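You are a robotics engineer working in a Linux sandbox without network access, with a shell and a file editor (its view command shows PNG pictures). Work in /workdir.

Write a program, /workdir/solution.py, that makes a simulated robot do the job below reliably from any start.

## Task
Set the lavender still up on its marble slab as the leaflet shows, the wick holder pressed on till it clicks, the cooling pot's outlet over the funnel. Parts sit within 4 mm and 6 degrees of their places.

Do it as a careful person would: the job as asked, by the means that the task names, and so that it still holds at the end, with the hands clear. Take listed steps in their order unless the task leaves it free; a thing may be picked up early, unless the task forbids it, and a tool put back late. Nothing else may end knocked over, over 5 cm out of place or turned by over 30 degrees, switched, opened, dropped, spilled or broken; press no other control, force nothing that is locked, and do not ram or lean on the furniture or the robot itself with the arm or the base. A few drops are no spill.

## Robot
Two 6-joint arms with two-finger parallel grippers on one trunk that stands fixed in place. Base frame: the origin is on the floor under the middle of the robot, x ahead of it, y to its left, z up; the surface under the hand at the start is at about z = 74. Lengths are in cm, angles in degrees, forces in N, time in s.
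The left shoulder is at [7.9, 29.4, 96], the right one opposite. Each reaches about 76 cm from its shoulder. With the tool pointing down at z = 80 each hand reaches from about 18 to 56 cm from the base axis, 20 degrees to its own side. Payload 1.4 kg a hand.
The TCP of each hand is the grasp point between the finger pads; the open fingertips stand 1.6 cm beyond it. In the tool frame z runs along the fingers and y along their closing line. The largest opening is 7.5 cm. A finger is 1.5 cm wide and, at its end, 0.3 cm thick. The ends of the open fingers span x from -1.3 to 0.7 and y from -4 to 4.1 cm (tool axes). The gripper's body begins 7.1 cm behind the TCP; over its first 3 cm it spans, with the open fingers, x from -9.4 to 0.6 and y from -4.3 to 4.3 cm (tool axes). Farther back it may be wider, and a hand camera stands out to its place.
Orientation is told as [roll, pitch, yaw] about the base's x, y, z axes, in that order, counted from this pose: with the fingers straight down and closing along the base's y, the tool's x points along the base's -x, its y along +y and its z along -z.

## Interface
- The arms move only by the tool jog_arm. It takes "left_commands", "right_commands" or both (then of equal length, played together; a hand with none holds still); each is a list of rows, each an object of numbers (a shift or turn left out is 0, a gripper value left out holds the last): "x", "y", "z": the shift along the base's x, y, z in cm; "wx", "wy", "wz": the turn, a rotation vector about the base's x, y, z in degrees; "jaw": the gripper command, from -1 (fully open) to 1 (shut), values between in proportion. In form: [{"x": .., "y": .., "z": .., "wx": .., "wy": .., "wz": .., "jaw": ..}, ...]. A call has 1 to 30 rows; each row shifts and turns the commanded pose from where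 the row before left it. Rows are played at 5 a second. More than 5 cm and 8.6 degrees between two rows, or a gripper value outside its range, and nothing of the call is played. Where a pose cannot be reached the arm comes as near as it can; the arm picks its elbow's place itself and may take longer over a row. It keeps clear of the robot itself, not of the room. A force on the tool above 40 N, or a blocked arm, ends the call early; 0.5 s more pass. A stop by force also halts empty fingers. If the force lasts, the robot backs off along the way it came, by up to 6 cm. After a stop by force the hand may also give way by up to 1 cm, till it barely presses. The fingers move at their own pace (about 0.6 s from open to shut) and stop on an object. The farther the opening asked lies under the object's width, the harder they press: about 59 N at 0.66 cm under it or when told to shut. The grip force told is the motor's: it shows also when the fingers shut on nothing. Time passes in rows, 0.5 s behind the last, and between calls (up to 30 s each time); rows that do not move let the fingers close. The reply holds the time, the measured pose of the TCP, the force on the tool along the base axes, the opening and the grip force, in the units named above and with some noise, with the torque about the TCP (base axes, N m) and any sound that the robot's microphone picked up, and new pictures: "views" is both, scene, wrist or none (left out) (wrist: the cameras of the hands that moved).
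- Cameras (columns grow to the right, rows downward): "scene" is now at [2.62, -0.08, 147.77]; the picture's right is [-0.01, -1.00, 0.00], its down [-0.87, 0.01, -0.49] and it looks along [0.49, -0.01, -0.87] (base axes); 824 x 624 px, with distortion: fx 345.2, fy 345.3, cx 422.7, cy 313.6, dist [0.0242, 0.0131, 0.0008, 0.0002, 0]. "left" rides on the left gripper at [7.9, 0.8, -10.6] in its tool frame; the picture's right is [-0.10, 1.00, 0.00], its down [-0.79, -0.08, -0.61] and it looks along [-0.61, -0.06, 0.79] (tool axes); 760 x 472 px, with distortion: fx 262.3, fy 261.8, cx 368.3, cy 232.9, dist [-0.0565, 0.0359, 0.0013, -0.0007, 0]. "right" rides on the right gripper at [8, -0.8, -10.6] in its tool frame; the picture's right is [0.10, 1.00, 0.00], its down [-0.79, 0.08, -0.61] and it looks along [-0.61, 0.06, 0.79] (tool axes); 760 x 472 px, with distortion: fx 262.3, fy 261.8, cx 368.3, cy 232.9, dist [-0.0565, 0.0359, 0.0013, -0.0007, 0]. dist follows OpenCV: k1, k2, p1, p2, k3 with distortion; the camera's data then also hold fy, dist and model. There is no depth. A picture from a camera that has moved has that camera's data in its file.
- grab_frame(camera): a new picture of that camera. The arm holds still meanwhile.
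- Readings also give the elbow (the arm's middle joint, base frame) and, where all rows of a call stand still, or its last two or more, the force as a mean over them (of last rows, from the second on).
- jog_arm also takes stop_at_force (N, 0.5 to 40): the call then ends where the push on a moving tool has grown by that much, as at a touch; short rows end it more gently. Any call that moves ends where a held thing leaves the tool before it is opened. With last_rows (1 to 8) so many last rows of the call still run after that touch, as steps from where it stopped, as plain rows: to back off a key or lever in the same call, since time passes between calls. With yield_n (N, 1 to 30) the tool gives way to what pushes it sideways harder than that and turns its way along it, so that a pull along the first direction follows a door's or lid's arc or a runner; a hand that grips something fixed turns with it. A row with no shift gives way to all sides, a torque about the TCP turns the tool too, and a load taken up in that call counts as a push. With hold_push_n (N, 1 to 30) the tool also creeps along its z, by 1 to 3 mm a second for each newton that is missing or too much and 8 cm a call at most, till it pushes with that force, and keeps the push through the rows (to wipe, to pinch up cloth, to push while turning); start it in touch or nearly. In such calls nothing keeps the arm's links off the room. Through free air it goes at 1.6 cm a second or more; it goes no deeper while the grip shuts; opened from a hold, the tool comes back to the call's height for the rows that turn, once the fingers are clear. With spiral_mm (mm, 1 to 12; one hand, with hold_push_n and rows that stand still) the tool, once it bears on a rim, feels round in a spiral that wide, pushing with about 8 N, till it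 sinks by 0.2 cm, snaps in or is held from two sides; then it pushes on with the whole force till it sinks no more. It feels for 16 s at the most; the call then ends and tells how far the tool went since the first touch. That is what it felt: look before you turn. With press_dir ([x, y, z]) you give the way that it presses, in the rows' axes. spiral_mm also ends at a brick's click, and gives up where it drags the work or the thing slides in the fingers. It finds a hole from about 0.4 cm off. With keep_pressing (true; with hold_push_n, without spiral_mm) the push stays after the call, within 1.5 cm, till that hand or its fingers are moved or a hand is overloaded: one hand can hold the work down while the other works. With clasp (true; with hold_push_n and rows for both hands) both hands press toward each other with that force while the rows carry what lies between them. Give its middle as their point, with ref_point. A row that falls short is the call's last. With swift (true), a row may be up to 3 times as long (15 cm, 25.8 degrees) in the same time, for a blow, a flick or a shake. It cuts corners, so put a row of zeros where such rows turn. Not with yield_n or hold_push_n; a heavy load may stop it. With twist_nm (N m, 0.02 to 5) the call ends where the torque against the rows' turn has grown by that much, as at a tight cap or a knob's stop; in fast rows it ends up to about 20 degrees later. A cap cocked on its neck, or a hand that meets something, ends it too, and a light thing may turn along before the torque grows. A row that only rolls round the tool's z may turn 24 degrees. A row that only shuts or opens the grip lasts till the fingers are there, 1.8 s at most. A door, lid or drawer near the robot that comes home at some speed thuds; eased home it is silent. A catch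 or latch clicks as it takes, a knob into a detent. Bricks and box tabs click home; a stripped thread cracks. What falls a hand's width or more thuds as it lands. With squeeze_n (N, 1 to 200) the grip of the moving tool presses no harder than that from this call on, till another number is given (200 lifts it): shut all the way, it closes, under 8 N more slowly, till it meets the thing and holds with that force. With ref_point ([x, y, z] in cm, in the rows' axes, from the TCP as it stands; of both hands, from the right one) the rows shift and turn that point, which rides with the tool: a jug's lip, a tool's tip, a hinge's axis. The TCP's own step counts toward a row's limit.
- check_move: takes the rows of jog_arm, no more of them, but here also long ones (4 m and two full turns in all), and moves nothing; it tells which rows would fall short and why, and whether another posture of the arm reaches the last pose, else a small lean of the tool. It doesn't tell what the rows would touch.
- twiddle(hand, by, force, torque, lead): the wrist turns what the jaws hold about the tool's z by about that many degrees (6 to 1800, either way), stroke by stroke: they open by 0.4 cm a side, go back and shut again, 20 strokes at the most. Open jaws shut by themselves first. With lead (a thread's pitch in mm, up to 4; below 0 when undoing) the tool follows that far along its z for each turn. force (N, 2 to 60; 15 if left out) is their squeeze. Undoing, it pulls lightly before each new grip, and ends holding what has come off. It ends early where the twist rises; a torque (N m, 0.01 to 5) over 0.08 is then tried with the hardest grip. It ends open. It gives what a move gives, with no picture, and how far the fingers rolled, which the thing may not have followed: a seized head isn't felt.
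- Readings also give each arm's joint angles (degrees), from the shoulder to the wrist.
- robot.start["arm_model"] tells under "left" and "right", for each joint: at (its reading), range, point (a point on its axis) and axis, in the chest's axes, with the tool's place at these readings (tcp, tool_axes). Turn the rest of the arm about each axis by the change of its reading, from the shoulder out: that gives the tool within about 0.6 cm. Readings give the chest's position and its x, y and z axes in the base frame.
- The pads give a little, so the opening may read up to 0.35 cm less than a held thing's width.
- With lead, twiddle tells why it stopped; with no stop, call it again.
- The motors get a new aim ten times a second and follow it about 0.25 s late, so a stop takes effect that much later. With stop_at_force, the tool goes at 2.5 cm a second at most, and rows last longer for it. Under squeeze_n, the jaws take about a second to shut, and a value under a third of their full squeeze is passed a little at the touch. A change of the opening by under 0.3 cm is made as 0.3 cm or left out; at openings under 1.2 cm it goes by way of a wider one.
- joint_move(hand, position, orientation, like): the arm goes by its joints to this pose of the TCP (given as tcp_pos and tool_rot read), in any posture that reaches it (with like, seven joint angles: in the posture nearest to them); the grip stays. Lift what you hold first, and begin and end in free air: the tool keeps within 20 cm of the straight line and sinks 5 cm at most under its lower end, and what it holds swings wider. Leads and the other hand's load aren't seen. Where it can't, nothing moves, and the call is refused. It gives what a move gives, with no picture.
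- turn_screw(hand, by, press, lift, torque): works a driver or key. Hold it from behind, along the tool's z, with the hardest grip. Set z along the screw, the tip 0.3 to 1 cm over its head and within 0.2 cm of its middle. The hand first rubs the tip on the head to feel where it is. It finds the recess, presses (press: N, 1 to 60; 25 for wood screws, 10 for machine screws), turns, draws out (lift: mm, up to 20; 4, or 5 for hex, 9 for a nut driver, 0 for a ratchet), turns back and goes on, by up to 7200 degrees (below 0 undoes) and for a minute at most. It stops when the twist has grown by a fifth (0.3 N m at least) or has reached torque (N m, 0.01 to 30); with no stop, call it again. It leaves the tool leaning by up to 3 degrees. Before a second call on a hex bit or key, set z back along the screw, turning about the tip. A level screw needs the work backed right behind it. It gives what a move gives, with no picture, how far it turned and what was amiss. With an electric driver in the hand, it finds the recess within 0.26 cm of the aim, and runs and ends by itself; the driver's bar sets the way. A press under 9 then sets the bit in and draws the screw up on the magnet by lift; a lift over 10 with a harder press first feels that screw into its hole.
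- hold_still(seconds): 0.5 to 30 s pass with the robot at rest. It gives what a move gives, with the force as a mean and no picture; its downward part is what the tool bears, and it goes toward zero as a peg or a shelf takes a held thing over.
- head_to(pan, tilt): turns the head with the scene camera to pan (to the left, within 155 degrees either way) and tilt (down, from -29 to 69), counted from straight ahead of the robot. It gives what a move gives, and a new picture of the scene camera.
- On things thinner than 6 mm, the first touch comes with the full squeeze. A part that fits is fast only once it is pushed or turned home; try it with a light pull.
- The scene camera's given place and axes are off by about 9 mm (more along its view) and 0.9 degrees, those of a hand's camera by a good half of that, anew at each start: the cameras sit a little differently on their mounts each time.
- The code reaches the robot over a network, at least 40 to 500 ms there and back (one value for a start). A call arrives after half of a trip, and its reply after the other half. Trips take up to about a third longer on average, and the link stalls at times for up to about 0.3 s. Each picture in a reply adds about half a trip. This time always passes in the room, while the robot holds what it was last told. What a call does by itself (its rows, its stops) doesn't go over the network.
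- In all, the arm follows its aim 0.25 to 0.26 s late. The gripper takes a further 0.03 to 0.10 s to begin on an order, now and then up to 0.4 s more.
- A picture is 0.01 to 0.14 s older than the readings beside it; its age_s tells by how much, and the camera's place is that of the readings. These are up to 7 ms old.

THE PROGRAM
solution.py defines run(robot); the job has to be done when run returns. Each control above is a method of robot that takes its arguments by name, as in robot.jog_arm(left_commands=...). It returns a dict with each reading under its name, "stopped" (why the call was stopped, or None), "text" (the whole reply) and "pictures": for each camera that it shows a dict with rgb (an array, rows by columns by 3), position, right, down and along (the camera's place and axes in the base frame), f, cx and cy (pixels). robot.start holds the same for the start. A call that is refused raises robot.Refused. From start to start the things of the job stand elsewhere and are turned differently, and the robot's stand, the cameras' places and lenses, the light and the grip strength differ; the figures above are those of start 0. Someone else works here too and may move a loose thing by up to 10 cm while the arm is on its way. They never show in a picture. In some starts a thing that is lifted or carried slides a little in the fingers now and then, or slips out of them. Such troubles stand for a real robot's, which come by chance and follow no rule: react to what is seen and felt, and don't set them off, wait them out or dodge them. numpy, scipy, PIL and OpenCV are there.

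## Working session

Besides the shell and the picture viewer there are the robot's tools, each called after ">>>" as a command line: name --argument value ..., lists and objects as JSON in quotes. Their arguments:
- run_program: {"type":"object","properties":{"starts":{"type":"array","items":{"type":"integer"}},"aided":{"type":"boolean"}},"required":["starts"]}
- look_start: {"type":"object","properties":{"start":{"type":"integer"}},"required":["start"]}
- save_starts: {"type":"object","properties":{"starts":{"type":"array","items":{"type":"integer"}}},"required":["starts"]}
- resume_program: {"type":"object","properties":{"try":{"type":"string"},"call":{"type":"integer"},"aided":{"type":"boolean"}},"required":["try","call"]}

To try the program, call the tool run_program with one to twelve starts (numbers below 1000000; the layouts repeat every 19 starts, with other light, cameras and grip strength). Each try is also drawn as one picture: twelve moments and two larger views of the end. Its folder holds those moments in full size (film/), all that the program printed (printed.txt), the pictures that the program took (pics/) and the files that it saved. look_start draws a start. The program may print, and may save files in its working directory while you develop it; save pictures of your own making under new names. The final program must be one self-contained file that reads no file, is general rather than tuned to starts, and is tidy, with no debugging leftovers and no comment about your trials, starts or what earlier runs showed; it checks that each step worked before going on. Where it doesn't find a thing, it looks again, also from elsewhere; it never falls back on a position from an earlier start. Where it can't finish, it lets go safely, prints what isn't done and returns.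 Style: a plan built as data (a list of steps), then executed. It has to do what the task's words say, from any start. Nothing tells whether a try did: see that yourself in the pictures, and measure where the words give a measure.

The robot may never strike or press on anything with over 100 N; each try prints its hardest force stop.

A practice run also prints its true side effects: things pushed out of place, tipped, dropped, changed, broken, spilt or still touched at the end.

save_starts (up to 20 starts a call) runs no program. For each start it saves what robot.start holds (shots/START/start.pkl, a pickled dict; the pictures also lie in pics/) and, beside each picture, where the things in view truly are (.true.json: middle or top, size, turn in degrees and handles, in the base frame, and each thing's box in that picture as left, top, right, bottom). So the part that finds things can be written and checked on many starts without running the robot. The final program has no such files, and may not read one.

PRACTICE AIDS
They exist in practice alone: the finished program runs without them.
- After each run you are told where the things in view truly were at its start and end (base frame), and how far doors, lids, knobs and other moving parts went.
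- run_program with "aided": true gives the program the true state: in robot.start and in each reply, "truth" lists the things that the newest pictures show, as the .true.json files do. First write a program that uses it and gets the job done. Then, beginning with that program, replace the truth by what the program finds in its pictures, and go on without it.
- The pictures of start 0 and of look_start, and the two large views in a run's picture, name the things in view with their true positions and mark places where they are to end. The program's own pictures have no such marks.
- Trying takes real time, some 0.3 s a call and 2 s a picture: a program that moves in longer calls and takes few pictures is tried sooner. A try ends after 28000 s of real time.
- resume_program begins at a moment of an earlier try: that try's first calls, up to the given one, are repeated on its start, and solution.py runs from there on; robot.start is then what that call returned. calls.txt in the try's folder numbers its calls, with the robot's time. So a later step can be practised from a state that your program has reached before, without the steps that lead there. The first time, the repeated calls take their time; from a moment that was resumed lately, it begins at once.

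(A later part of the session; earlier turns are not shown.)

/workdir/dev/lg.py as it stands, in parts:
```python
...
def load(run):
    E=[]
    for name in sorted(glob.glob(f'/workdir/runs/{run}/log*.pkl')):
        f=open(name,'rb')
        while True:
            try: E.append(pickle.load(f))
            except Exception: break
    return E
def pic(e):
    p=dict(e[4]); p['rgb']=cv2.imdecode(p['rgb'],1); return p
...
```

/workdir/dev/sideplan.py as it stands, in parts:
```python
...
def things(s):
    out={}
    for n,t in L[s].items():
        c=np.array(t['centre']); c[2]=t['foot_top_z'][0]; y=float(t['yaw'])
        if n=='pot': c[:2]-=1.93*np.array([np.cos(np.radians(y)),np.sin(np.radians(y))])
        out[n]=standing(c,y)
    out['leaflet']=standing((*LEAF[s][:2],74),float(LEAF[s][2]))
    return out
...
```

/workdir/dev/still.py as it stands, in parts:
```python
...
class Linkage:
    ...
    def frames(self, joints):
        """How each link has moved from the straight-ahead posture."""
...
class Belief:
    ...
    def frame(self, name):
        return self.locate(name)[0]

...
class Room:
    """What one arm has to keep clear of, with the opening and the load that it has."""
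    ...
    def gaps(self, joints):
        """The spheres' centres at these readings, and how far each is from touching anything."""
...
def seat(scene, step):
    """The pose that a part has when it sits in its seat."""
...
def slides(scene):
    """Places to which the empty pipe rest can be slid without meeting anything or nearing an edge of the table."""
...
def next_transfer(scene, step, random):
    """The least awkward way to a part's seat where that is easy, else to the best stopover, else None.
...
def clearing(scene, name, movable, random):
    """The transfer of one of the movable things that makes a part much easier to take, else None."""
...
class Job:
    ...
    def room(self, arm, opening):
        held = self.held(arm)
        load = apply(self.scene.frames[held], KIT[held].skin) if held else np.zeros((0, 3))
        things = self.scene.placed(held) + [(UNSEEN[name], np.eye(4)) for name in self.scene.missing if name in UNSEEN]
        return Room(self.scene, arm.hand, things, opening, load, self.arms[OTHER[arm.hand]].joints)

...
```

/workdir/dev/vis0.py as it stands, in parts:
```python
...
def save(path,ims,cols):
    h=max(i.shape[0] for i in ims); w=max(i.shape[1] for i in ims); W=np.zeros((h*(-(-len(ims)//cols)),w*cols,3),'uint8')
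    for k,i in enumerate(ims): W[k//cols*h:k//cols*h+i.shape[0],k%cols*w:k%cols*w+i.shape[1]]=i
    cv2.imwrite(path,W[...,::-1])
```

View /workdir/runs/038_start29/film.png

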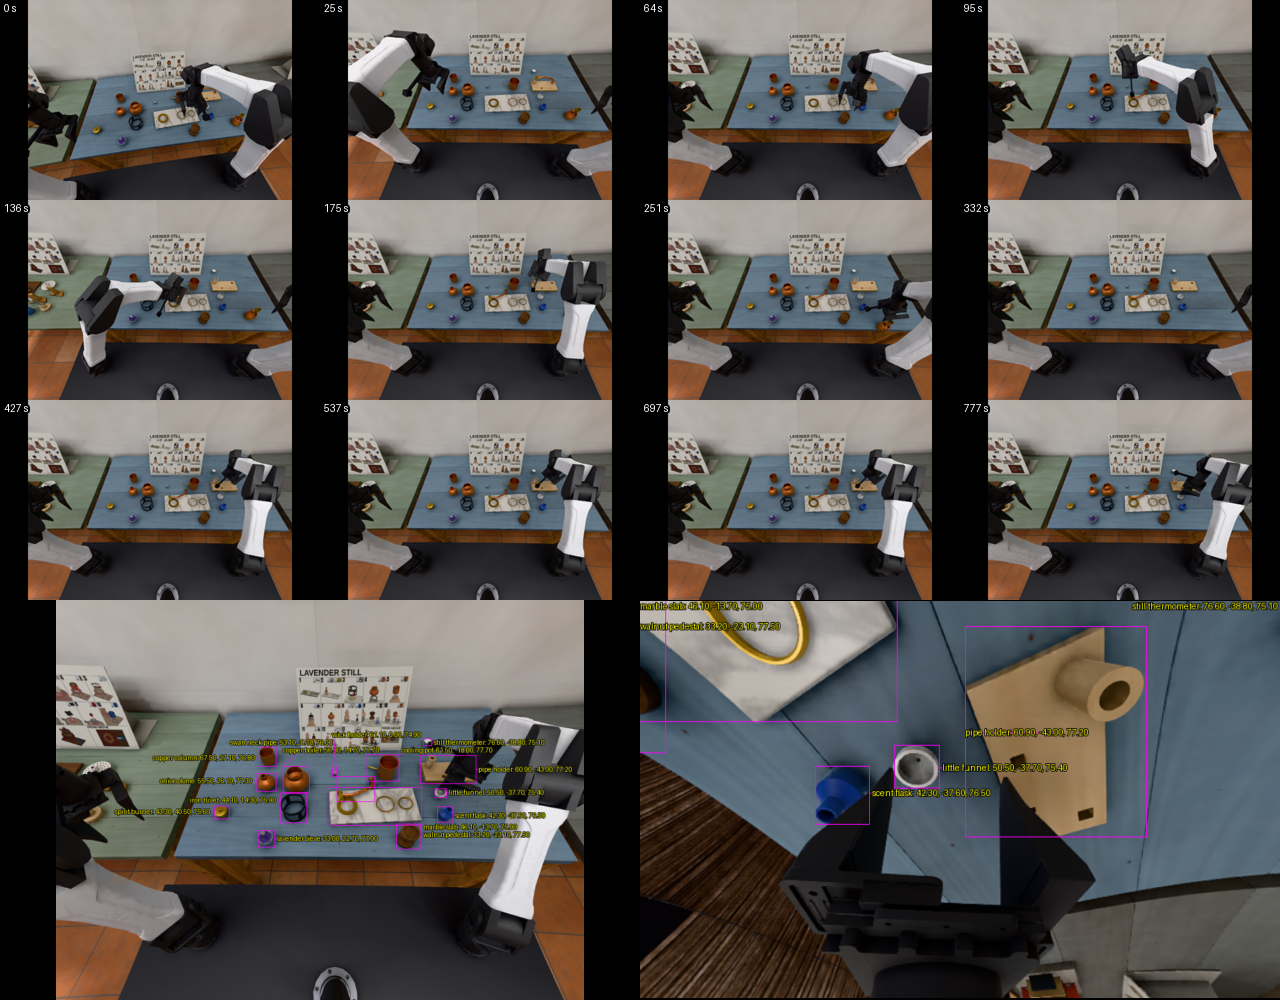

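```bash
cd /workdir/dev; export OMP_NUM_THREADS=1 OPENBLAS_NUM_THREADS=1; cat src/20_arm.py; cat > a7.py <<'EOF'
from lg import *
E=load('038_start29')
S_={e[1]:e for e in E if e[0]=='see'}
for n in (59,61,64,66,68,70):
    print(n,S_[n][9].get('coil'))
sc=pickle.loads(S_[61][5]); print('believed',sc.frame('coil')[:3,3], 'coil' in sc.things)
for e in E:
    if e[0]=='follow' and 56<=e[1]<=70:
        d=e[3]; room=Room(sc,d['h'],[(KIT['coil'],sc.frame('coil'))],7.5); c,g=room.gaps(np.linspace(d['q0'],d['goal'],40)); i,j=np.unravel_index(g.argmin(),g.shape)
        print(e[1],d['q0'].round(),d['goal'].round(),g.min().round(1),i,j,c[i,j].round(1))
ims=[pic(S_[n])['rgb'][200:420,500:800] for n in (59,64)]
save('../pics/a.png',[np.ascontiguousarray(i) for i in ims],2)
EOF
python a7.py
```

```text
# ---------------------------------------------------------------------------------- arm model

SIDES = {"left": 1, "right": -1}
JOINT_LOW = np.array([-143, -83, 25, -84, 8, -113])
JOINT_HIGH = np.array([168, 113, 165, 84, 172, 113])
STRAIGHT_AHEAD = np.array([0, 0, 90, 0, 90, 0])
POINTING_DOWN = np.diag([-1.0, 1.0, -1.0])
WIDEST = 7.5
PAD = np.array([-0.2, 0, 0.9])
FINGERTIP = np.array([(0.7, 0, 1.85), (-0.55, 0, 1.85)])
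MOUNTS = {"left": pose((7.95, 0.78, -10.59), rotation((-0.4964, -0.5471, 1.6018))),
          "right": pose((7.97, -0.76, -10.58), rotation((-0.5333, -0.4837, 1.4157)))}
# One finger's outline as its camera sees it: x, y outward from the pad, z in the tool frame.
FINGER = np.array([(-4.8, 0.02, -4.2), (-1.6, 0, 0.47), (-0.52, 0, 1.58), (0.48, 0, 1.56),
                   (0.57, 0.21, 1.49), (0.6, 0.68, -1.24), (0.58, 1.89, -4.07)])


def aim(azimuth, pitch):
    """Tool axes with a level closing line, leaning by pitch from straight down toward azimuth."""
    return about(UP, azimuth) @ about((0, -1, 0), pitch) @ POINTING_DOWN


def drawn_back(tools, distance, axial):
    """Tool poses drawn back along the fingers, or else straight up."""
    return tools @ pose(-np.multiply.outer(distance, UP)) if axial else raised(tools, distance)


def finger_spheres():
    rows = []
    for z in (1.65, 1.05, 0.3, -0.5, -1.4, -2.4, -3.5, -4.7, -6.0):
        radius = np.interp(z, (-6.0, -4.1, -1.3, 1.5), (1.5, 1.05, 0.42, 0.17))
        front, back = 0.7 - radius, np.interp(z, (-6.5, 0.4, 1.6), (-8.3, -1.5, -0.4)) + radius
        count = int((front - back) / max(0.6, 1.5 * radius)) + 2
        rows += [(x, radius, z, radius) for x in np.linspace(front, back, count)]
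    return np.array(rows)


class Linkage:
    """The nominal kinematics of one arm, and spheres that fill its links."""

    def __init__(self, hand):
        self.side = side = SIDES[hand]
        self.base = np.array([6, 30 * side, 96.0])
        self.pivots = self.base + [(0, 0, 0), (2, 0, 0), (2, 0, 26.4), (26.5, 0, 32.4), (33.9, 0, 32.4), (33.9, 0, 32.4)]
        self.axes = np.array([(0, 0, -side), (0, 1, 0), (0, 1, 0), (0, 1, 0), (0, 0, side), (-side, 0, 0)], float)
        self.tip = pose(self.base + (50.53, 0, 28), np.array([[0, 0, 1], [0, 1, 0], [-1, 0, 0.0]]))
        self.limbs = [(1, [(2, 0, z, 5) for z in (8, 14, 20)] + [(2, 0, 26.4, 6.5)]),
                      (2, [(x, 0, 32.4, 4.2) for x in (4, 9, 14, 18, 22, 26.5)]),
                      (3, [(33.9, 0, 39.4, 4.7), (30, 0, 36, 3)]),
                      (4, [(33.9, 0, 32.4, 4.0)])]
        camera = apply(MOUNTS[hand], np.array(list(product((-0.5, 0.5), (-0.5, 0.5), (-1.55, -0.55)))))
        stalk = np.linspace(camera.mean(0), (-2, 0, -13.5), 8)[1:]
        body = [(x, y, -8.4, 1.9) for x in (-1, -4.4, -7.8) for y in (-2.9, 0, 2.9)]
        self.hand = np.array(body + [(-4.4, 0, -11, 3.4), (-4.4, 0, -13.8, 3.4)]
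                             + [(*point, 0.62) for point in np.vstack([camera, stalk])])
        self.finger = finger_spheres()
        self.limb_count = sum(len(rows) for _, rows in self.limbs)

    def frames(self, joints):
        """How each link has moved from the straight-ahead posture."""
        result, frame = [], np.eye(4)
        for pivot, axis, angle in zip(self.pivots, self.axes, np.moveaxis(joints - STRAIGHT_AHEAD, -1, 0)):
            turn = about(axis, angle)
            frame = frame @ pose(pivot - turn @ pivot, turn)
            result.append(frame)
        return result

    def tool(self, joints):
        return self.frames(joints)[-1] @ self.tip

    def jacobian(self, joints, point):
        """The motion of a point that rides with the tool, for each degree of each joint."""
        frames = np.array(self.frames(joints))
        axes = np.einsum("jab,jb->ja", frames[:, :3, :3], self.axes)
        pivots = apply(frames, self.pivots[:, None])[:, 0]
        return np.radians(np.c_[np.cross(axes, point - pivots), axes].T)

    def weight_moments(self, joints):
        """The torque of the arm's own weight on each joint, in N m."""
        frames = self.frames(joints)
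        links = ((1, (2, 0, 13), 14), (2, (14, 0, 30), 10), (3, (32, 0, 35), 4.5), (4, (34, 0, 32), 4), (5, (42, 0, 31.5), 7))
        return sum(-weight / 100 * np.degrees(self.jacobian(joints, apply(frames[k], self.base + at)[0])[2])
                   * (np.arange(6) <= k) for k, at, weight in links)

    def solve(self, tools):
        """The joint angles for tool poses; NaN where they are out of reach."""
        x, z = tools[..., :3, 0], tools[..., :3, 2]
        wrist = tools[..., :3, 3] - 16.63 * z - 4.4 * x - self.base
        azimuth = heading(wrist)
        axes = about(UP, -azimuth) @ tools[..., :3, :3]
        swing = np.degrees(np.arcsin(np.clip(axes[..., 1, 2], -1, 1)))
        dip = np.arctan2(-axes[..., 2, 2], axes[..., 0, 2])
        rest = about(UP, -swing) @ about((0, 1, 0), -np.degrees(dip)) @ axes
        roll = np.degrees(np.arctan2(rest[..., 1, 0], -rest[..., 2, 0]))
        out, up = norm(wrist[..., :2]) - 2 - 7.4 * np.cos(dip), wrist[..., 2] + 7.4 * np.sin(dip)
        upper, lower = 26.4, np.hypot(24.5, 6)
        cosine = (out ** 2 + up ** 2 - upper ** 2 - lower ** 2) / (2 * upper * lower)
        bend = np.arccos(np.where(abs(cosine) <= 1, cosine, np.nan))
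        shoulder = np.degrees(np.arctan2(out, up) - np.arctan2(lower * np.sin(bend), upper + lower * np.cos(bend)))
        elbow = np.degrees(bend + np.arctan2(6, 24.5))
        return np.stack([-self.side * azimuth, shoulder, elbow, np.degrees(dip) - shoulder - elbow + 90,
                         90 + self.side * swing, -self.side * roll], axis=-1)

    def spheres(self, joints, opening, load=np.zeros((0, 3))):
        """Centres and radii: first the fingers, then a load given in the tool frame, hand, arm."""
        frames = self.frames(joints)
        finger = self.finger + [0, opening / 2, 0, 0]
        riding = np.vstack([finger, finger * [1, -1, 1, 1], np.c_[load, np.zeros(len(load))], self.hand])
        groups = [(frames[-1] @ self.tip, riding)]
        groups += [(frames[link], np.array(rows) + np.r_[self.base, 0]) for link, rows in self.limbs]
        return (np.concatenate([apply(frame, rows[:, :3]) for frame, rows in groups], axis=-2),
                np.concatenate([rows[:, 3] for _, rows in groups]))


def joint_room(joints):
    """Degrees left to the nearest joint limit; negative where a pose is out of reach."""
    return np.nan_to_num(np.minimum(joints - JOINT_LOW, JOINT_HIGH - joints).min(-1), nan=-1)


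LINKAGES = {hand: Linkage(hand) for hand in SIDES}


59 {'name': 'cooling coil', 'centre': [36.3, -53.1, 79.2], 'size': [6.0, 6.0, 10.5], 'yaw': -56.0, 'tilt': 0, 'foot_top_z': [74.0, 84.5]}
61 {'name': 'cooling coil', 'centre': [32.7, -45.8, 79.2], 'size': [6.0, 6.0, 10.5], 'yaw': -53.0, 'tilt': 0, 'foot_top_z': [74.0, 84.5]}
64 {'name': 'cooling coil', 'centre': [32.7, -45.8, 79.2], 'size': [6.0, 6.0, 10.5], 'yaw': -53.0, 'tilt': 0, 'foot_top_z': [74.0, 84.5]}
66 {'name': 'cooling coil', 'centre': [32.7, -45.8, 79.2], 'size': [6.0, 6.0, 10.5], 'yaw': -53.0, 'tilt': 0, 'foot_top_z': [74.0, 84.5]}
68 {'name': 'cooling coil', 'centre': [28.4, -46.0, 79.3], 'size': [6.0, 6.0, 10.5], 'yaw': -44.0, 'tilt': 1, 'foot_top_z': [73.9, 84.6]}
70 {'name': 'cooling coil', 'centre': [-13.1, -39.2, 2.6], 'size': [6.0, 6.0, 10.5], 'yaw': 101.0, 'tilt': 95, 'foot_top_z': [-1.5, 6.7]}
believed [ 36.92 -54.44  73.99] True
56 [-10.  62.  54.  38. 120.  42.] [-10.  49.  56.  38.  84.  -9.] 4.0 0 0 [ 65.6 -45.6  80.2]
58 [-10.  49.  57.  37.  84.  -9.] [-43.   7.  92.  80.  90.  -3.] 4.0 0 0 [ 64.3 -36.8  90.5]
61 [-43.   7.  92.  81.  90.  -3.] [-11.  46.  79.  18.  83.  -9.] 4.0 0 0 [ 27.2 -45.8  98.5]
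63 [-11.  46.  79.  18.  83.  -9.] [-43.   7.  92.  80.  90.  -3.] 4.0 0 0 [ 61.6 -37.   83. ]
66 [-43.   7.  92.  80.  90.  -3.] [-11.  46.  79.  18.  83.  -9.] 4.0 0 0 [ 27.3 -45.9  98.5]
68 [-11.  46.  79.  18.  83.  -9.] [-24.  21. 121.  32. 109.  63.] 3.0 30 69 [ 37.2 -49.8  86. ]
70 [-24.  21. 121.  32. 109.  63.] [-31.  15. 131.  18.  91.  -2.] 3.0 39 89 [ 20.5 -42.1  88.7]
```

```bash
cd /workdir/dev; export OMP_NUM_THREADS=1 OPENBLAS_NUM_THREADS=1; cat > a8.py <<'EOF'
from lg import *
for run,n in (('038_start29',42),('038_start10',42),('038_start29',56),('038_start10',60)):
    E=load(run); e=[e for e in E if e[0]=='see' and e[1]<=n and 'thermometer' in pickle.loads(e[5]).things][-1]; sc=pickle.loads(e[5]); sc.tried=[]
    for st in PLAN[:-1]:
        if st.part not in sc.things: sc.things.append(st.part)
        sc.frames[st.part]=seat(sc,st)
    rng=np.random.default_rng(0); t=next_transfer(sc,PLAN[-1],rng); print(run,sc.frame('thermometer')[:3,3].round(1),t and t.cost,len(list(slides(sc))))
    c=clearing(sc,'thermometer',['pipe rest'],rng); print('  clearing',c and (c.cost,np.round(c.step.seat)))
    if c:
        sc.frames['pipe rest']=seat(sc,c.step); t=next_transfer(sc,PLAN[-1],rng); print('  then',t and (t.cost,t.step.onto,t.grip))
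EOF
python a8.py; python lg.py 038_start12 44 175 | grep -v "catch_up" | cut -c1-170 | head -70
```

```text
038_start29 [ 77.6 -40.9  74. ] None 2
  clearing (np.float64(1.6203059862844351), array([ 53., -45.,  74.]))
  then (np.float64(11.36706178120704), 'pipe', Grip(width=3.05, tips=1.8, beside=0.0, squeeze=22, pitches=(-30, 75), meagre=1, bite=2.0, play=2.0, origin=(0, 0, 0)))
038_start10 [ 76.3 -38.3  74. ] 14.006722744288494 2
  clearing (np.float64(1.5986957208897845), array([ 52., -43.,  74.]))
  then (np.float64(8.191319636572269), 'pipe', Grip(width=3.05, tips=1.8, beside=0.0, squeeze=22, pitches=(-30, 75), meagre=1, bite=2.0, play=2.0, origin=(0, 0, 0)))
038_start29 [ 77.7 -40.8  74. ] None 2
  clearing (np.float64(1.6173179082421996), array([ 53., -45.,  74.]))
  then (np.float64(12.370608128813847), 'pipe', Grip(width=3.05, tips=1.8, beside=0.0, squeeze=22, pitches=(-30, 75), meagre=1, bite=2.0, play=2.0, origin=(0, 0, 0)))
038_start10 [ 76.7 -38.4  74. ] None 2
  clearing (np.float64(1.6004486454314149), array([ 52., -43.,  74.]))
  then (np.float64(8.974375000758139), 'pipe', Grip(width=3.05, tips=1.8, beside=0.0, squeeze=22, pitches=(-30, 75), meagre=1, bite=2.0, play=2.0, origin=(0, 0, 0)))
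44 t118 r404 attempt/pick/take_hold/glide 4r  [22.94  6.36 75.67] F [-2.  5.  3.] w 4.05 
45 t119 r409 attempt/pick/take_hold/set_opening 1r {'squeeze_n': 60.0} [22.91  6.31 75.67] F [-1.  4.  3.] w 2.01 
46 t121 r419 attempt/pick/glide 7r  [23.03  6.33 80.16] F [ 0. -1. -3.] w 1.97 
   load 0.15
   see46 bur67 wic68 | true-sla [-12.5   6.8   4.3] err [-0.03  0.07  0.05] tilt 0/0.0
47 t126 r437 attempt/place/carry/go/travel 15r  [34.72 10.11 83.5 ] F [-0.  0. -0.] w 0.0 
PRINT Trouble with the wick holder: the held thing left the tool (practice).
48 t128 r439 attempt/recover/withdraw/set_opening 1r  [34.71 10.12 83.49] F [-0.  1.  1.] w 4.11 
49 t130 r446 attempt/recover/withdraw/lift/glide 11r  [34.77 10.12 94.53] F [ 0.  0. -3.] w 4.11 
51 t136 r460 attempt/find/search_from_head/park/go/travel 22r  [ 24.96  48.12 100.02] F [5. 3. 2.] w 4.11 
52 t138 r464 attempt/find/search_from_head 0r  [ 24.6  -47.87 100.05] F [ 1. -2. -0.] w 7.51 
   see52 lea54 sla59 pip71 pip52 pot59 coi52 boi58 tri64 ped70 col45 dom56 sie50 fla39 bur36 fun55 the44 | true-sla [-5.4  8.9  1.3] err [-30.67  -9.34 -75.25] tilt 0/164
54 t147 r487 attempt/find/track_down/close_views/peer/go/travel 28r  [29.96  8.38 81.94] F [0. 1. 2.] w 7.51 
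   see54 sla52 bur67 fun74 | true-sla [-5.4  8.9  1.3] err [-30.65  -9.35 -75.25] tilt 0/164.9
56 t154 r506 attempt/find/track_down/close_views/peer/go/travel 27r  [30.03  8.25 82.23] F [-4.  1.  0.] w 7.51 
   see56 sla51 tri52 bur59 fla45 fun69 the40 | true-sla [-5.4  8.9  1.3] err [-30.65  -9.35 -75.25] tilt 0/164.8
PLAN wick holder onto  left cost 5.2 pitch 135
58 t191 r677 attempt/pick/take_hold/go/travel 27r  [29.01  6.85 81.3 ] F [ 3. -4. -1.] w 3.5 
   see58 sla48 bur67 wic41 | true-sla [-5.4  8.9  1.3] err [-0.01  0.04 -0.31] tilt 0/153.3
PRINT Trouble with the wick holder: the wick holder stands elsewhere than it seemed.
59 t193 r681 attempt/recover/withdraw/set_opening 1r  [29.02  6.85 81.3 ] F [ 3. -4. -2.] w 3.5 
60 t196 r686 attempt/recover/withdraw/lift/glide 11r  [29.1   7.   92.35] F [ 1.  1. -3.] w 3.5 
PLAN wick holder onto  right cost 7.2 pitch 135
62 t232 r834 attempt/pick/take_hold/park/go/travel 25r  [25.06 48.02 99.99] F [ 0.  1. -2.] w 3.5 
64 t238 r845 attempt/pick/take_hold/go/travel 20r  [28.92  8.2  81.03] F [-1. -4.  1.] w 3.5 
   see64 sla46 tri33 col36 bur51 fla53 fun49 sie36 wic31 | true-sla [-5.4  8.9  1.3] err [ 0.15  0.09 -0.31] tilt 0/153.3
PRINT Trouble with the wick holder: the wick holder stands elsewhere than it seemed.
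65 t240 r850 attempt/recover/withdraw/set_opening 1r  [28.92  8.22 81.03] F [-2. -4.  1.] w 3.5 
66 t243 r858 attempt/recover/withdraw/lift/glide 11r  [29.08  8.06 91.95] F [ 0. -0. -3.] w 3.5 
PLAN wick holder onto  right cost 9.4 pitch 135
68 t276 r1018 attempt/pick/take_hold/go/travel 7r  [29.07  8.7  81.42] F [-0.  0.  3.] w 3.5 
   see68 sla46 tri29 bur61 col35 fla39 dom27 sie53 fun46 wic20 | true-sla [-5.4  8.9  1.3] err [ 0.15  0.09 -0.32] tilt 0/153.3
PRINT Trouble with the wick holder: the wick holder is not where it should be.
69 t277 r1022 attempt/recover/withdraw/set_opening 1r  [29.06  8.7  81.39] F [0. 1. 2.] w 3.5 
70 t280 r1029 attempt/recover/withdraw/lift/glide 11r  [29.16  8.6  92.41] F [ 0. -1. -3.] w 3.5 
72 t285 r1040 attempt/find/search_from_head/park/go/travel 18r  [ 24.88 -47.98 100.03] F [ 3. -2.  2.] w 3.5 
73 t286 r1044 attempt/find/search_from_head 0r  [ 24.87 -47.97 100.03] F [ 3. -3.  2.] w 3.5 
   see73 lea56 sla59 pip72 pip50 pot58 coi55 boi58 tri64 ped69 col47 dom57 sie49 fla39 bur33 fun53 the41 | true-sla [-5.4  8.9  1.3] err [ 0.15  0.09 -0.32] tilt 0/153.3
75 t293 r1065 attempt/find/track_down/close_views/peer/go/travel 15r  [30.82  8.73 83.08] F [-1.  1.  1.] w 7.51 
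   see75 sla51 tri52 bur60 fla46 sie45 fun67 the30 | true-sla [-5.4  8.9  1.3] err [ 0.15  0.09 -0.32] tilt 0/153.3
77 t299 r1081 attempt/find/track_down/close_views/peer/go/travel 16r  [29.66 10.62 82.5 ] F [ 4. -2. -1.] w 7.51 
   see77 sla54 pip67 bur65 fun53 the62 | true-sla [-5.4  8.9  1.3] err [ 0.15  0.09 -0.32] tilt 0/153.3
PRINT Trouble with the wick holder: no arm can take the wick holder to its place.
79 t334 r1238 attempt/find/search_from_head/park/go/travel 17r  [25.11 48.08 99.9 ] F [ 1. -0. -2.] w 7.51 
80 t335 r1241 attempt/find/search_from_head 0r  [ 24.55 -47.78 100.  ] F [ 1. -2.  1.] w 3.5 
   see80 lea56 sla60 pip72 pip51 pot55 coi56 boi58 tri63 ped71 col45 dom56 sie45 fla39 bur32 fun54 the42 | true-sla [-5.4  8.9  1.3] err [ 0.06  0.04 -0.52] tilt 0/179.5
82 t343 r1263 attempt/find/track_down/close_views/peer/go/travel 15r  [30.89  8.8  82.87] F [1. 0. 3.] w 7.51 
   see82 sla52 tri45 bur63 fla49 fun69 the43 | true-sla [-5.4  8.9  1.3] err [ 0.06  0.04 -0.52] tilt 0/179.5
84 t349 r1279 attempt/find/track_down/close_views/peer/go/travel 16r  [29.49 10.38 82.27] F [ 4. -2. -1.] w 7.51 
   see84 sla53 pip63 bur66 fun52 the64 | true-sla [-5.4  8.9  1.3] err [ 0.07  0.04 -0.52] tilt 0/179.5
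PRINT Trouble with the wick holder: no arm can take the wick holder to its place.
86 t384 r1449 attempt/find/search_from_head/park/go/travel 17r  [24.98 48.01 99.95] F [ 0. -0. -2.] w 7.51 
87 t385 r1453 attempt/find/search_from_head 0r  [ 24.43 -47.67 100.03] F [1. 0. 0.] w 3.5 
   see87 lea55 sla59 pip70 pip50 pot58 coi53 boi58 tri62 ped70 col45 dom55 sie49 fla40 bur33 fun54 the37 | true-sla [-5.4  8.9  1.3] err [ 0.06  0.06 -0.5 ] tilt 0/179.5
89 t392 r1477 attempt/find/track_down/close_views/peer/go/travel 15r  [30.87  8.76 82.9 ] F [2. 1. 3.] w 7.51 
   see89 sla52 tri47 bur59 fla47 fun67 the35 | true-sla [-5.4  8.9  1.3] err [ 0.06  0.06 -0.5 ] tilt 0/179.5
91 t397 r1494 attempt/find/track_down/close_views/peer/go/travel 16r  [29.58 10.53 82.37] F [ 3. -1. -1.] w 7.51 
   see91 sla52 pip62 bur66 fun56 the56 | true-sla [-5.4  8.9  1.3] err [ 0.07  0.06 -0.5 ] tilt 0/179.5
93 t421 r1576 attempt/find/track_down/close_views/peer/go/travel 14r  [50.21  3.79 86.54] F [-7.  5. -1.] w 7.51 
   see93 sla56 col60 fla53 bur68 fun67 | true-sla [-5.4  8.9  1.3] err [ 0.06  0.06 -0.5 ] tilt 0/179.5
95 t429 r1598 attempt/find/track_down/close_views/peer/go/travel 28r  [50.58  4.46 87.2 ] F [ 0. -1. -2.] w 7.51 
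   see95 col63 fla58 bur70 tri42 fun65 sie51 | true-sla [-5.4  8.9  1.3] err [ 0.06  0.07 -0.5 ] tilt 0/179.5
97 t444 r1644 attempt/find/track_down/close_views/peer/park/go/travel 16r  [ 24.95  47.92 100.12] F [4. 3. 2.] w 7.51 
99 t449 r1659 attempt/find/track_down/close_views/peer/go/travel 18r  [45.96 -0.64 86.36] F [-5.  5. -1.] w 7.51 
   see99 sla46 col54 fla46 fun81 | true-sla [-5.4  8.9  1.3] err [ 0.06  0.07 -0.5 ] tilt 0/179.5
101 t455 r1675 attempt/find/track_down/close_views/peer/park/go/travel 17r  [25.02 47.8  99.99] F [3. 1. 1.] w 7.51 
103 t460 r1690 attempt/find/track_down/close_views/peer/go/travel 18r  [45.74 -9.4  83.39] F [ 1. -1.  3.] w 7.51 
   see103 sla48 fla31 col37 boi56 the54 fun42 tri36 bur37 dom23 sie32 | true-sla [-5.4  8.9  1.3] err [ 0.03  0.04 -0.5 ] tilt 0/179.5
105 t478 r1749 attempt/find/track_down/close_views/peer/park/go/travel 17r  [ 24.96 -47.98 100.01] F [ 1.  0. -4.] w 7.51 
107 t482 r1759 attempt/find/track_down/close_views/peer/go/travel 13r  [45.93 22.44 86.04] F [0. 0. 2.] w 7.51 
```

```bash
cd /workdir/dev; export OMP_NUM_THREADS=1 OPENBLAS_NUM_THREADS=1; cat sz.py; cat src/42_fit.py; python sz.py "wick holder" 038_start12:54,56,58,64,75,77
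```

```text
from sv import *
def zoom(e,name,dots=True,n=370):
    sc=pickle.loads(e[5]); p=pic(e); v=View(p); F=e[8]; v.eye=F[e[3]]
    if e[3]!='head': h=e[3].split()[0]; v.mask_fingers(F[h],sc.openings[h])
    im=overlay(v,KIT[name],F[name],[(KIT[m],F[m]) for m in F if m in KIT and m!=name],n,dots); cv2.putText(im,f'{e[1]} {e[7].get(name,(0,))[0]:.2f}',(5,18),0,.55,(255,255,0),1); return im
if __name__=='__main__':
    ims=[]
    for a in sys.argv[2:]:
        run,ns=a.split(':'); E=load(run)
        for n in ns.split(','):
            ims+=[zoom(e,sys.argv[1],'n' not in n) for e in E if e[0]=='see' and e[1]==int(n.rstrip('n'))]
    save('../pics/a.png',ims,4)


@dataclass
class Fit:
    """A pose that suits a picture, with what the picture alone says about it."""
    frame: np.ndarray
    information: np.ndarray
    pull: np.ndarray
    quality: float
    surprise: float
    outline: Outline

    @property
    def merit(self):
        return self.quality - 0.006 * self.surprise

    def evidence(self, expected):
        """Information matrix and vector about the expected pose, capped for the shapes' flaws."""
        view, middle = self.outline.view, self.outline.middle(self.frame)
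        sight = middle - view.eye[:3, 3]
        pixels = self.outline.drawn(self.frame)[0]
        flaw = (0.3 / (norm(pixels.std(0)) + 1) + 0.002) * max(0.5 / self.quality, 1) ** 2 * self.outline.part.gloss
        floor = block_diag(np.eye(3) * (0.2 * norm(sight) / view.focal[0] + 0.01) ** 2
                           + np.outer(sight, sight) * flaw ** 2, np.eye(3) * (1.5 * flaw) ** 2)
        lever = carried(self.frame[:3, 3] - middle)
        cap = np.linalg.inv(np.eye(6) + self.information @ lever @ floor @ lever.T)
        return cap @ self.information, cap @ (self.information @ motion_between(expected, self.frame) + self.pull)


def guesses(outline, part, expected, spread, others):
    """Poses within the spread at which an outline roughly meets the picture, and by how many pixels.

    Colours count only for a part that is down on the table, since they are judged against its top.
    """
    view, middle = outline.view, outline.middle(expected)
    jacobian = outline.drawn(expected)[2]
    metric = (jacobian.T * outline.weights) @ jacobian / outline.weights.sum()
    blur = np.sqrt(np.trace(metric @ spread))
    if blur < 1.2:
        return [expected], blur
    shifting = (view.pixels(middle + 1e-3 * np.eye(3)) - view.pixels(middle)).T * 1e3 @ carried(middle - expected[:3, 3])[:3]
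    shift_spread = shifting @ spread @ shifting.T + 0.3 * np.eye(2)
    gain = spread @ shifting.T @ np.linalg.inv(shift_spread)
    root = np.linalg.cholesky(spread - gain @ shifting @ spread + 1e-10 * np.eye(6))
    sizes, modes = np.linalg.eigh(root.T @ metric @ root)
    reach = int(min(3.5 * np.sqrt(shift_spread.diagonal().max()) + 2, REACH))
    shifts = np.stack(np.meshgrid(*[np.arange(-reach, reach + 1)] * 2), -1)
    base = -0.006 * np.sum(shifts @ np.linalg.inv(shift_spread) * shifts, axis=-1)
    if blur > 2.5 and part.paint and apply(expected, part.skin)[:, 2].min() < TABLE + 2.5:
        base += 0.6 * paint_score(view, part, expected, reach, others)

    def tried(amounts):
        frame = nudged(expected, root @ amounts)
        score = (outline.overlap(frame, reach) + base - 0.006 * amounts @ amounts).astype(np.float32)
        return [(height, nudged(frame, gain @ shift), amounts) for shift, height in zip(*summits(score, 2))]

    found = tried(np.zeros(6))
    for mode in modes.T[:-4:-1]:
        count = int(min(np.percentile(abs(jacobian @ root @ mode), 95) * 1.2, 8))
        best = max(found, key=first)[2]
        found += [each for k in range(-count, count + 1) if k for each in tried(best + 3 * k / count * mode)]
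    found.sort(key=first, reverse=True)
    likely = [frame for height, frame, _ in found[:4] if height > found[0][0] - 0.12]
    return [expected] + likely, np.sqrt(sizes[:-1].sum() + 1)


def fit(view, part, expected, spread, others=()):
    """The best fit of a part to a view, or None where too little of it would show.

    The spread is widened, so that the fit says what the picture shows rather than what was expected.
    """
    outline = Outline(view, part, expected, others)
    if not outline.enough:
        return None
    spread = 2.5 * spread + np.diag(np.repeat([0.06, 0.004], 3) ** 2)
    stiffness, fits = np.linalg.inv(spread), []
    starts, blur = guesses(outline, part, expected, spread, others)
    for frame in starts:
        if blur > 1.2:
            frame = settle(outline, frame, expected, stiffness, [w for w in (8, 5, 3, 2) if w < 1 + blur])[0]
        again = outline if frame is expected else Outline(view, part, frame, others)
        if again.enough:
            frame, information, quality = settle(again, frame, expected, stiffness, (1.5, 1, 1))
            strain = motion_between(expected, frame)
            fits.append(Fit(frame, information, stiffness @ strain, quality, strain @ stiffness @ strain, again))
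    return max(fits, key=lambda each: each.merit, default=None)


class Fingers:
    """The outline of the open fingers, which shows how a camera sits on its hand."""
    paint, middle, radius, gloss = None, np.zeros(3), 5.0, 1.0

    @staticmethod
    def edges(eye, gap):
        rows = []
        for side, (start, end) in product((1, -1), zip(FINGER, FINGER[1:])):
            count = max(3, int(norm(end - start) / gap))
            points = start + (np.arange(count)[:, None] + 0.5) / count * (end - start) + (0, WIDEST / 2, 0)
            rows.append(np.c_[points, np.tile(np.r_[unit(end - start), 1], (count, 1))] * (1, side, 1, 1, side, 1, 1))
        return np.vstack(rows)
```

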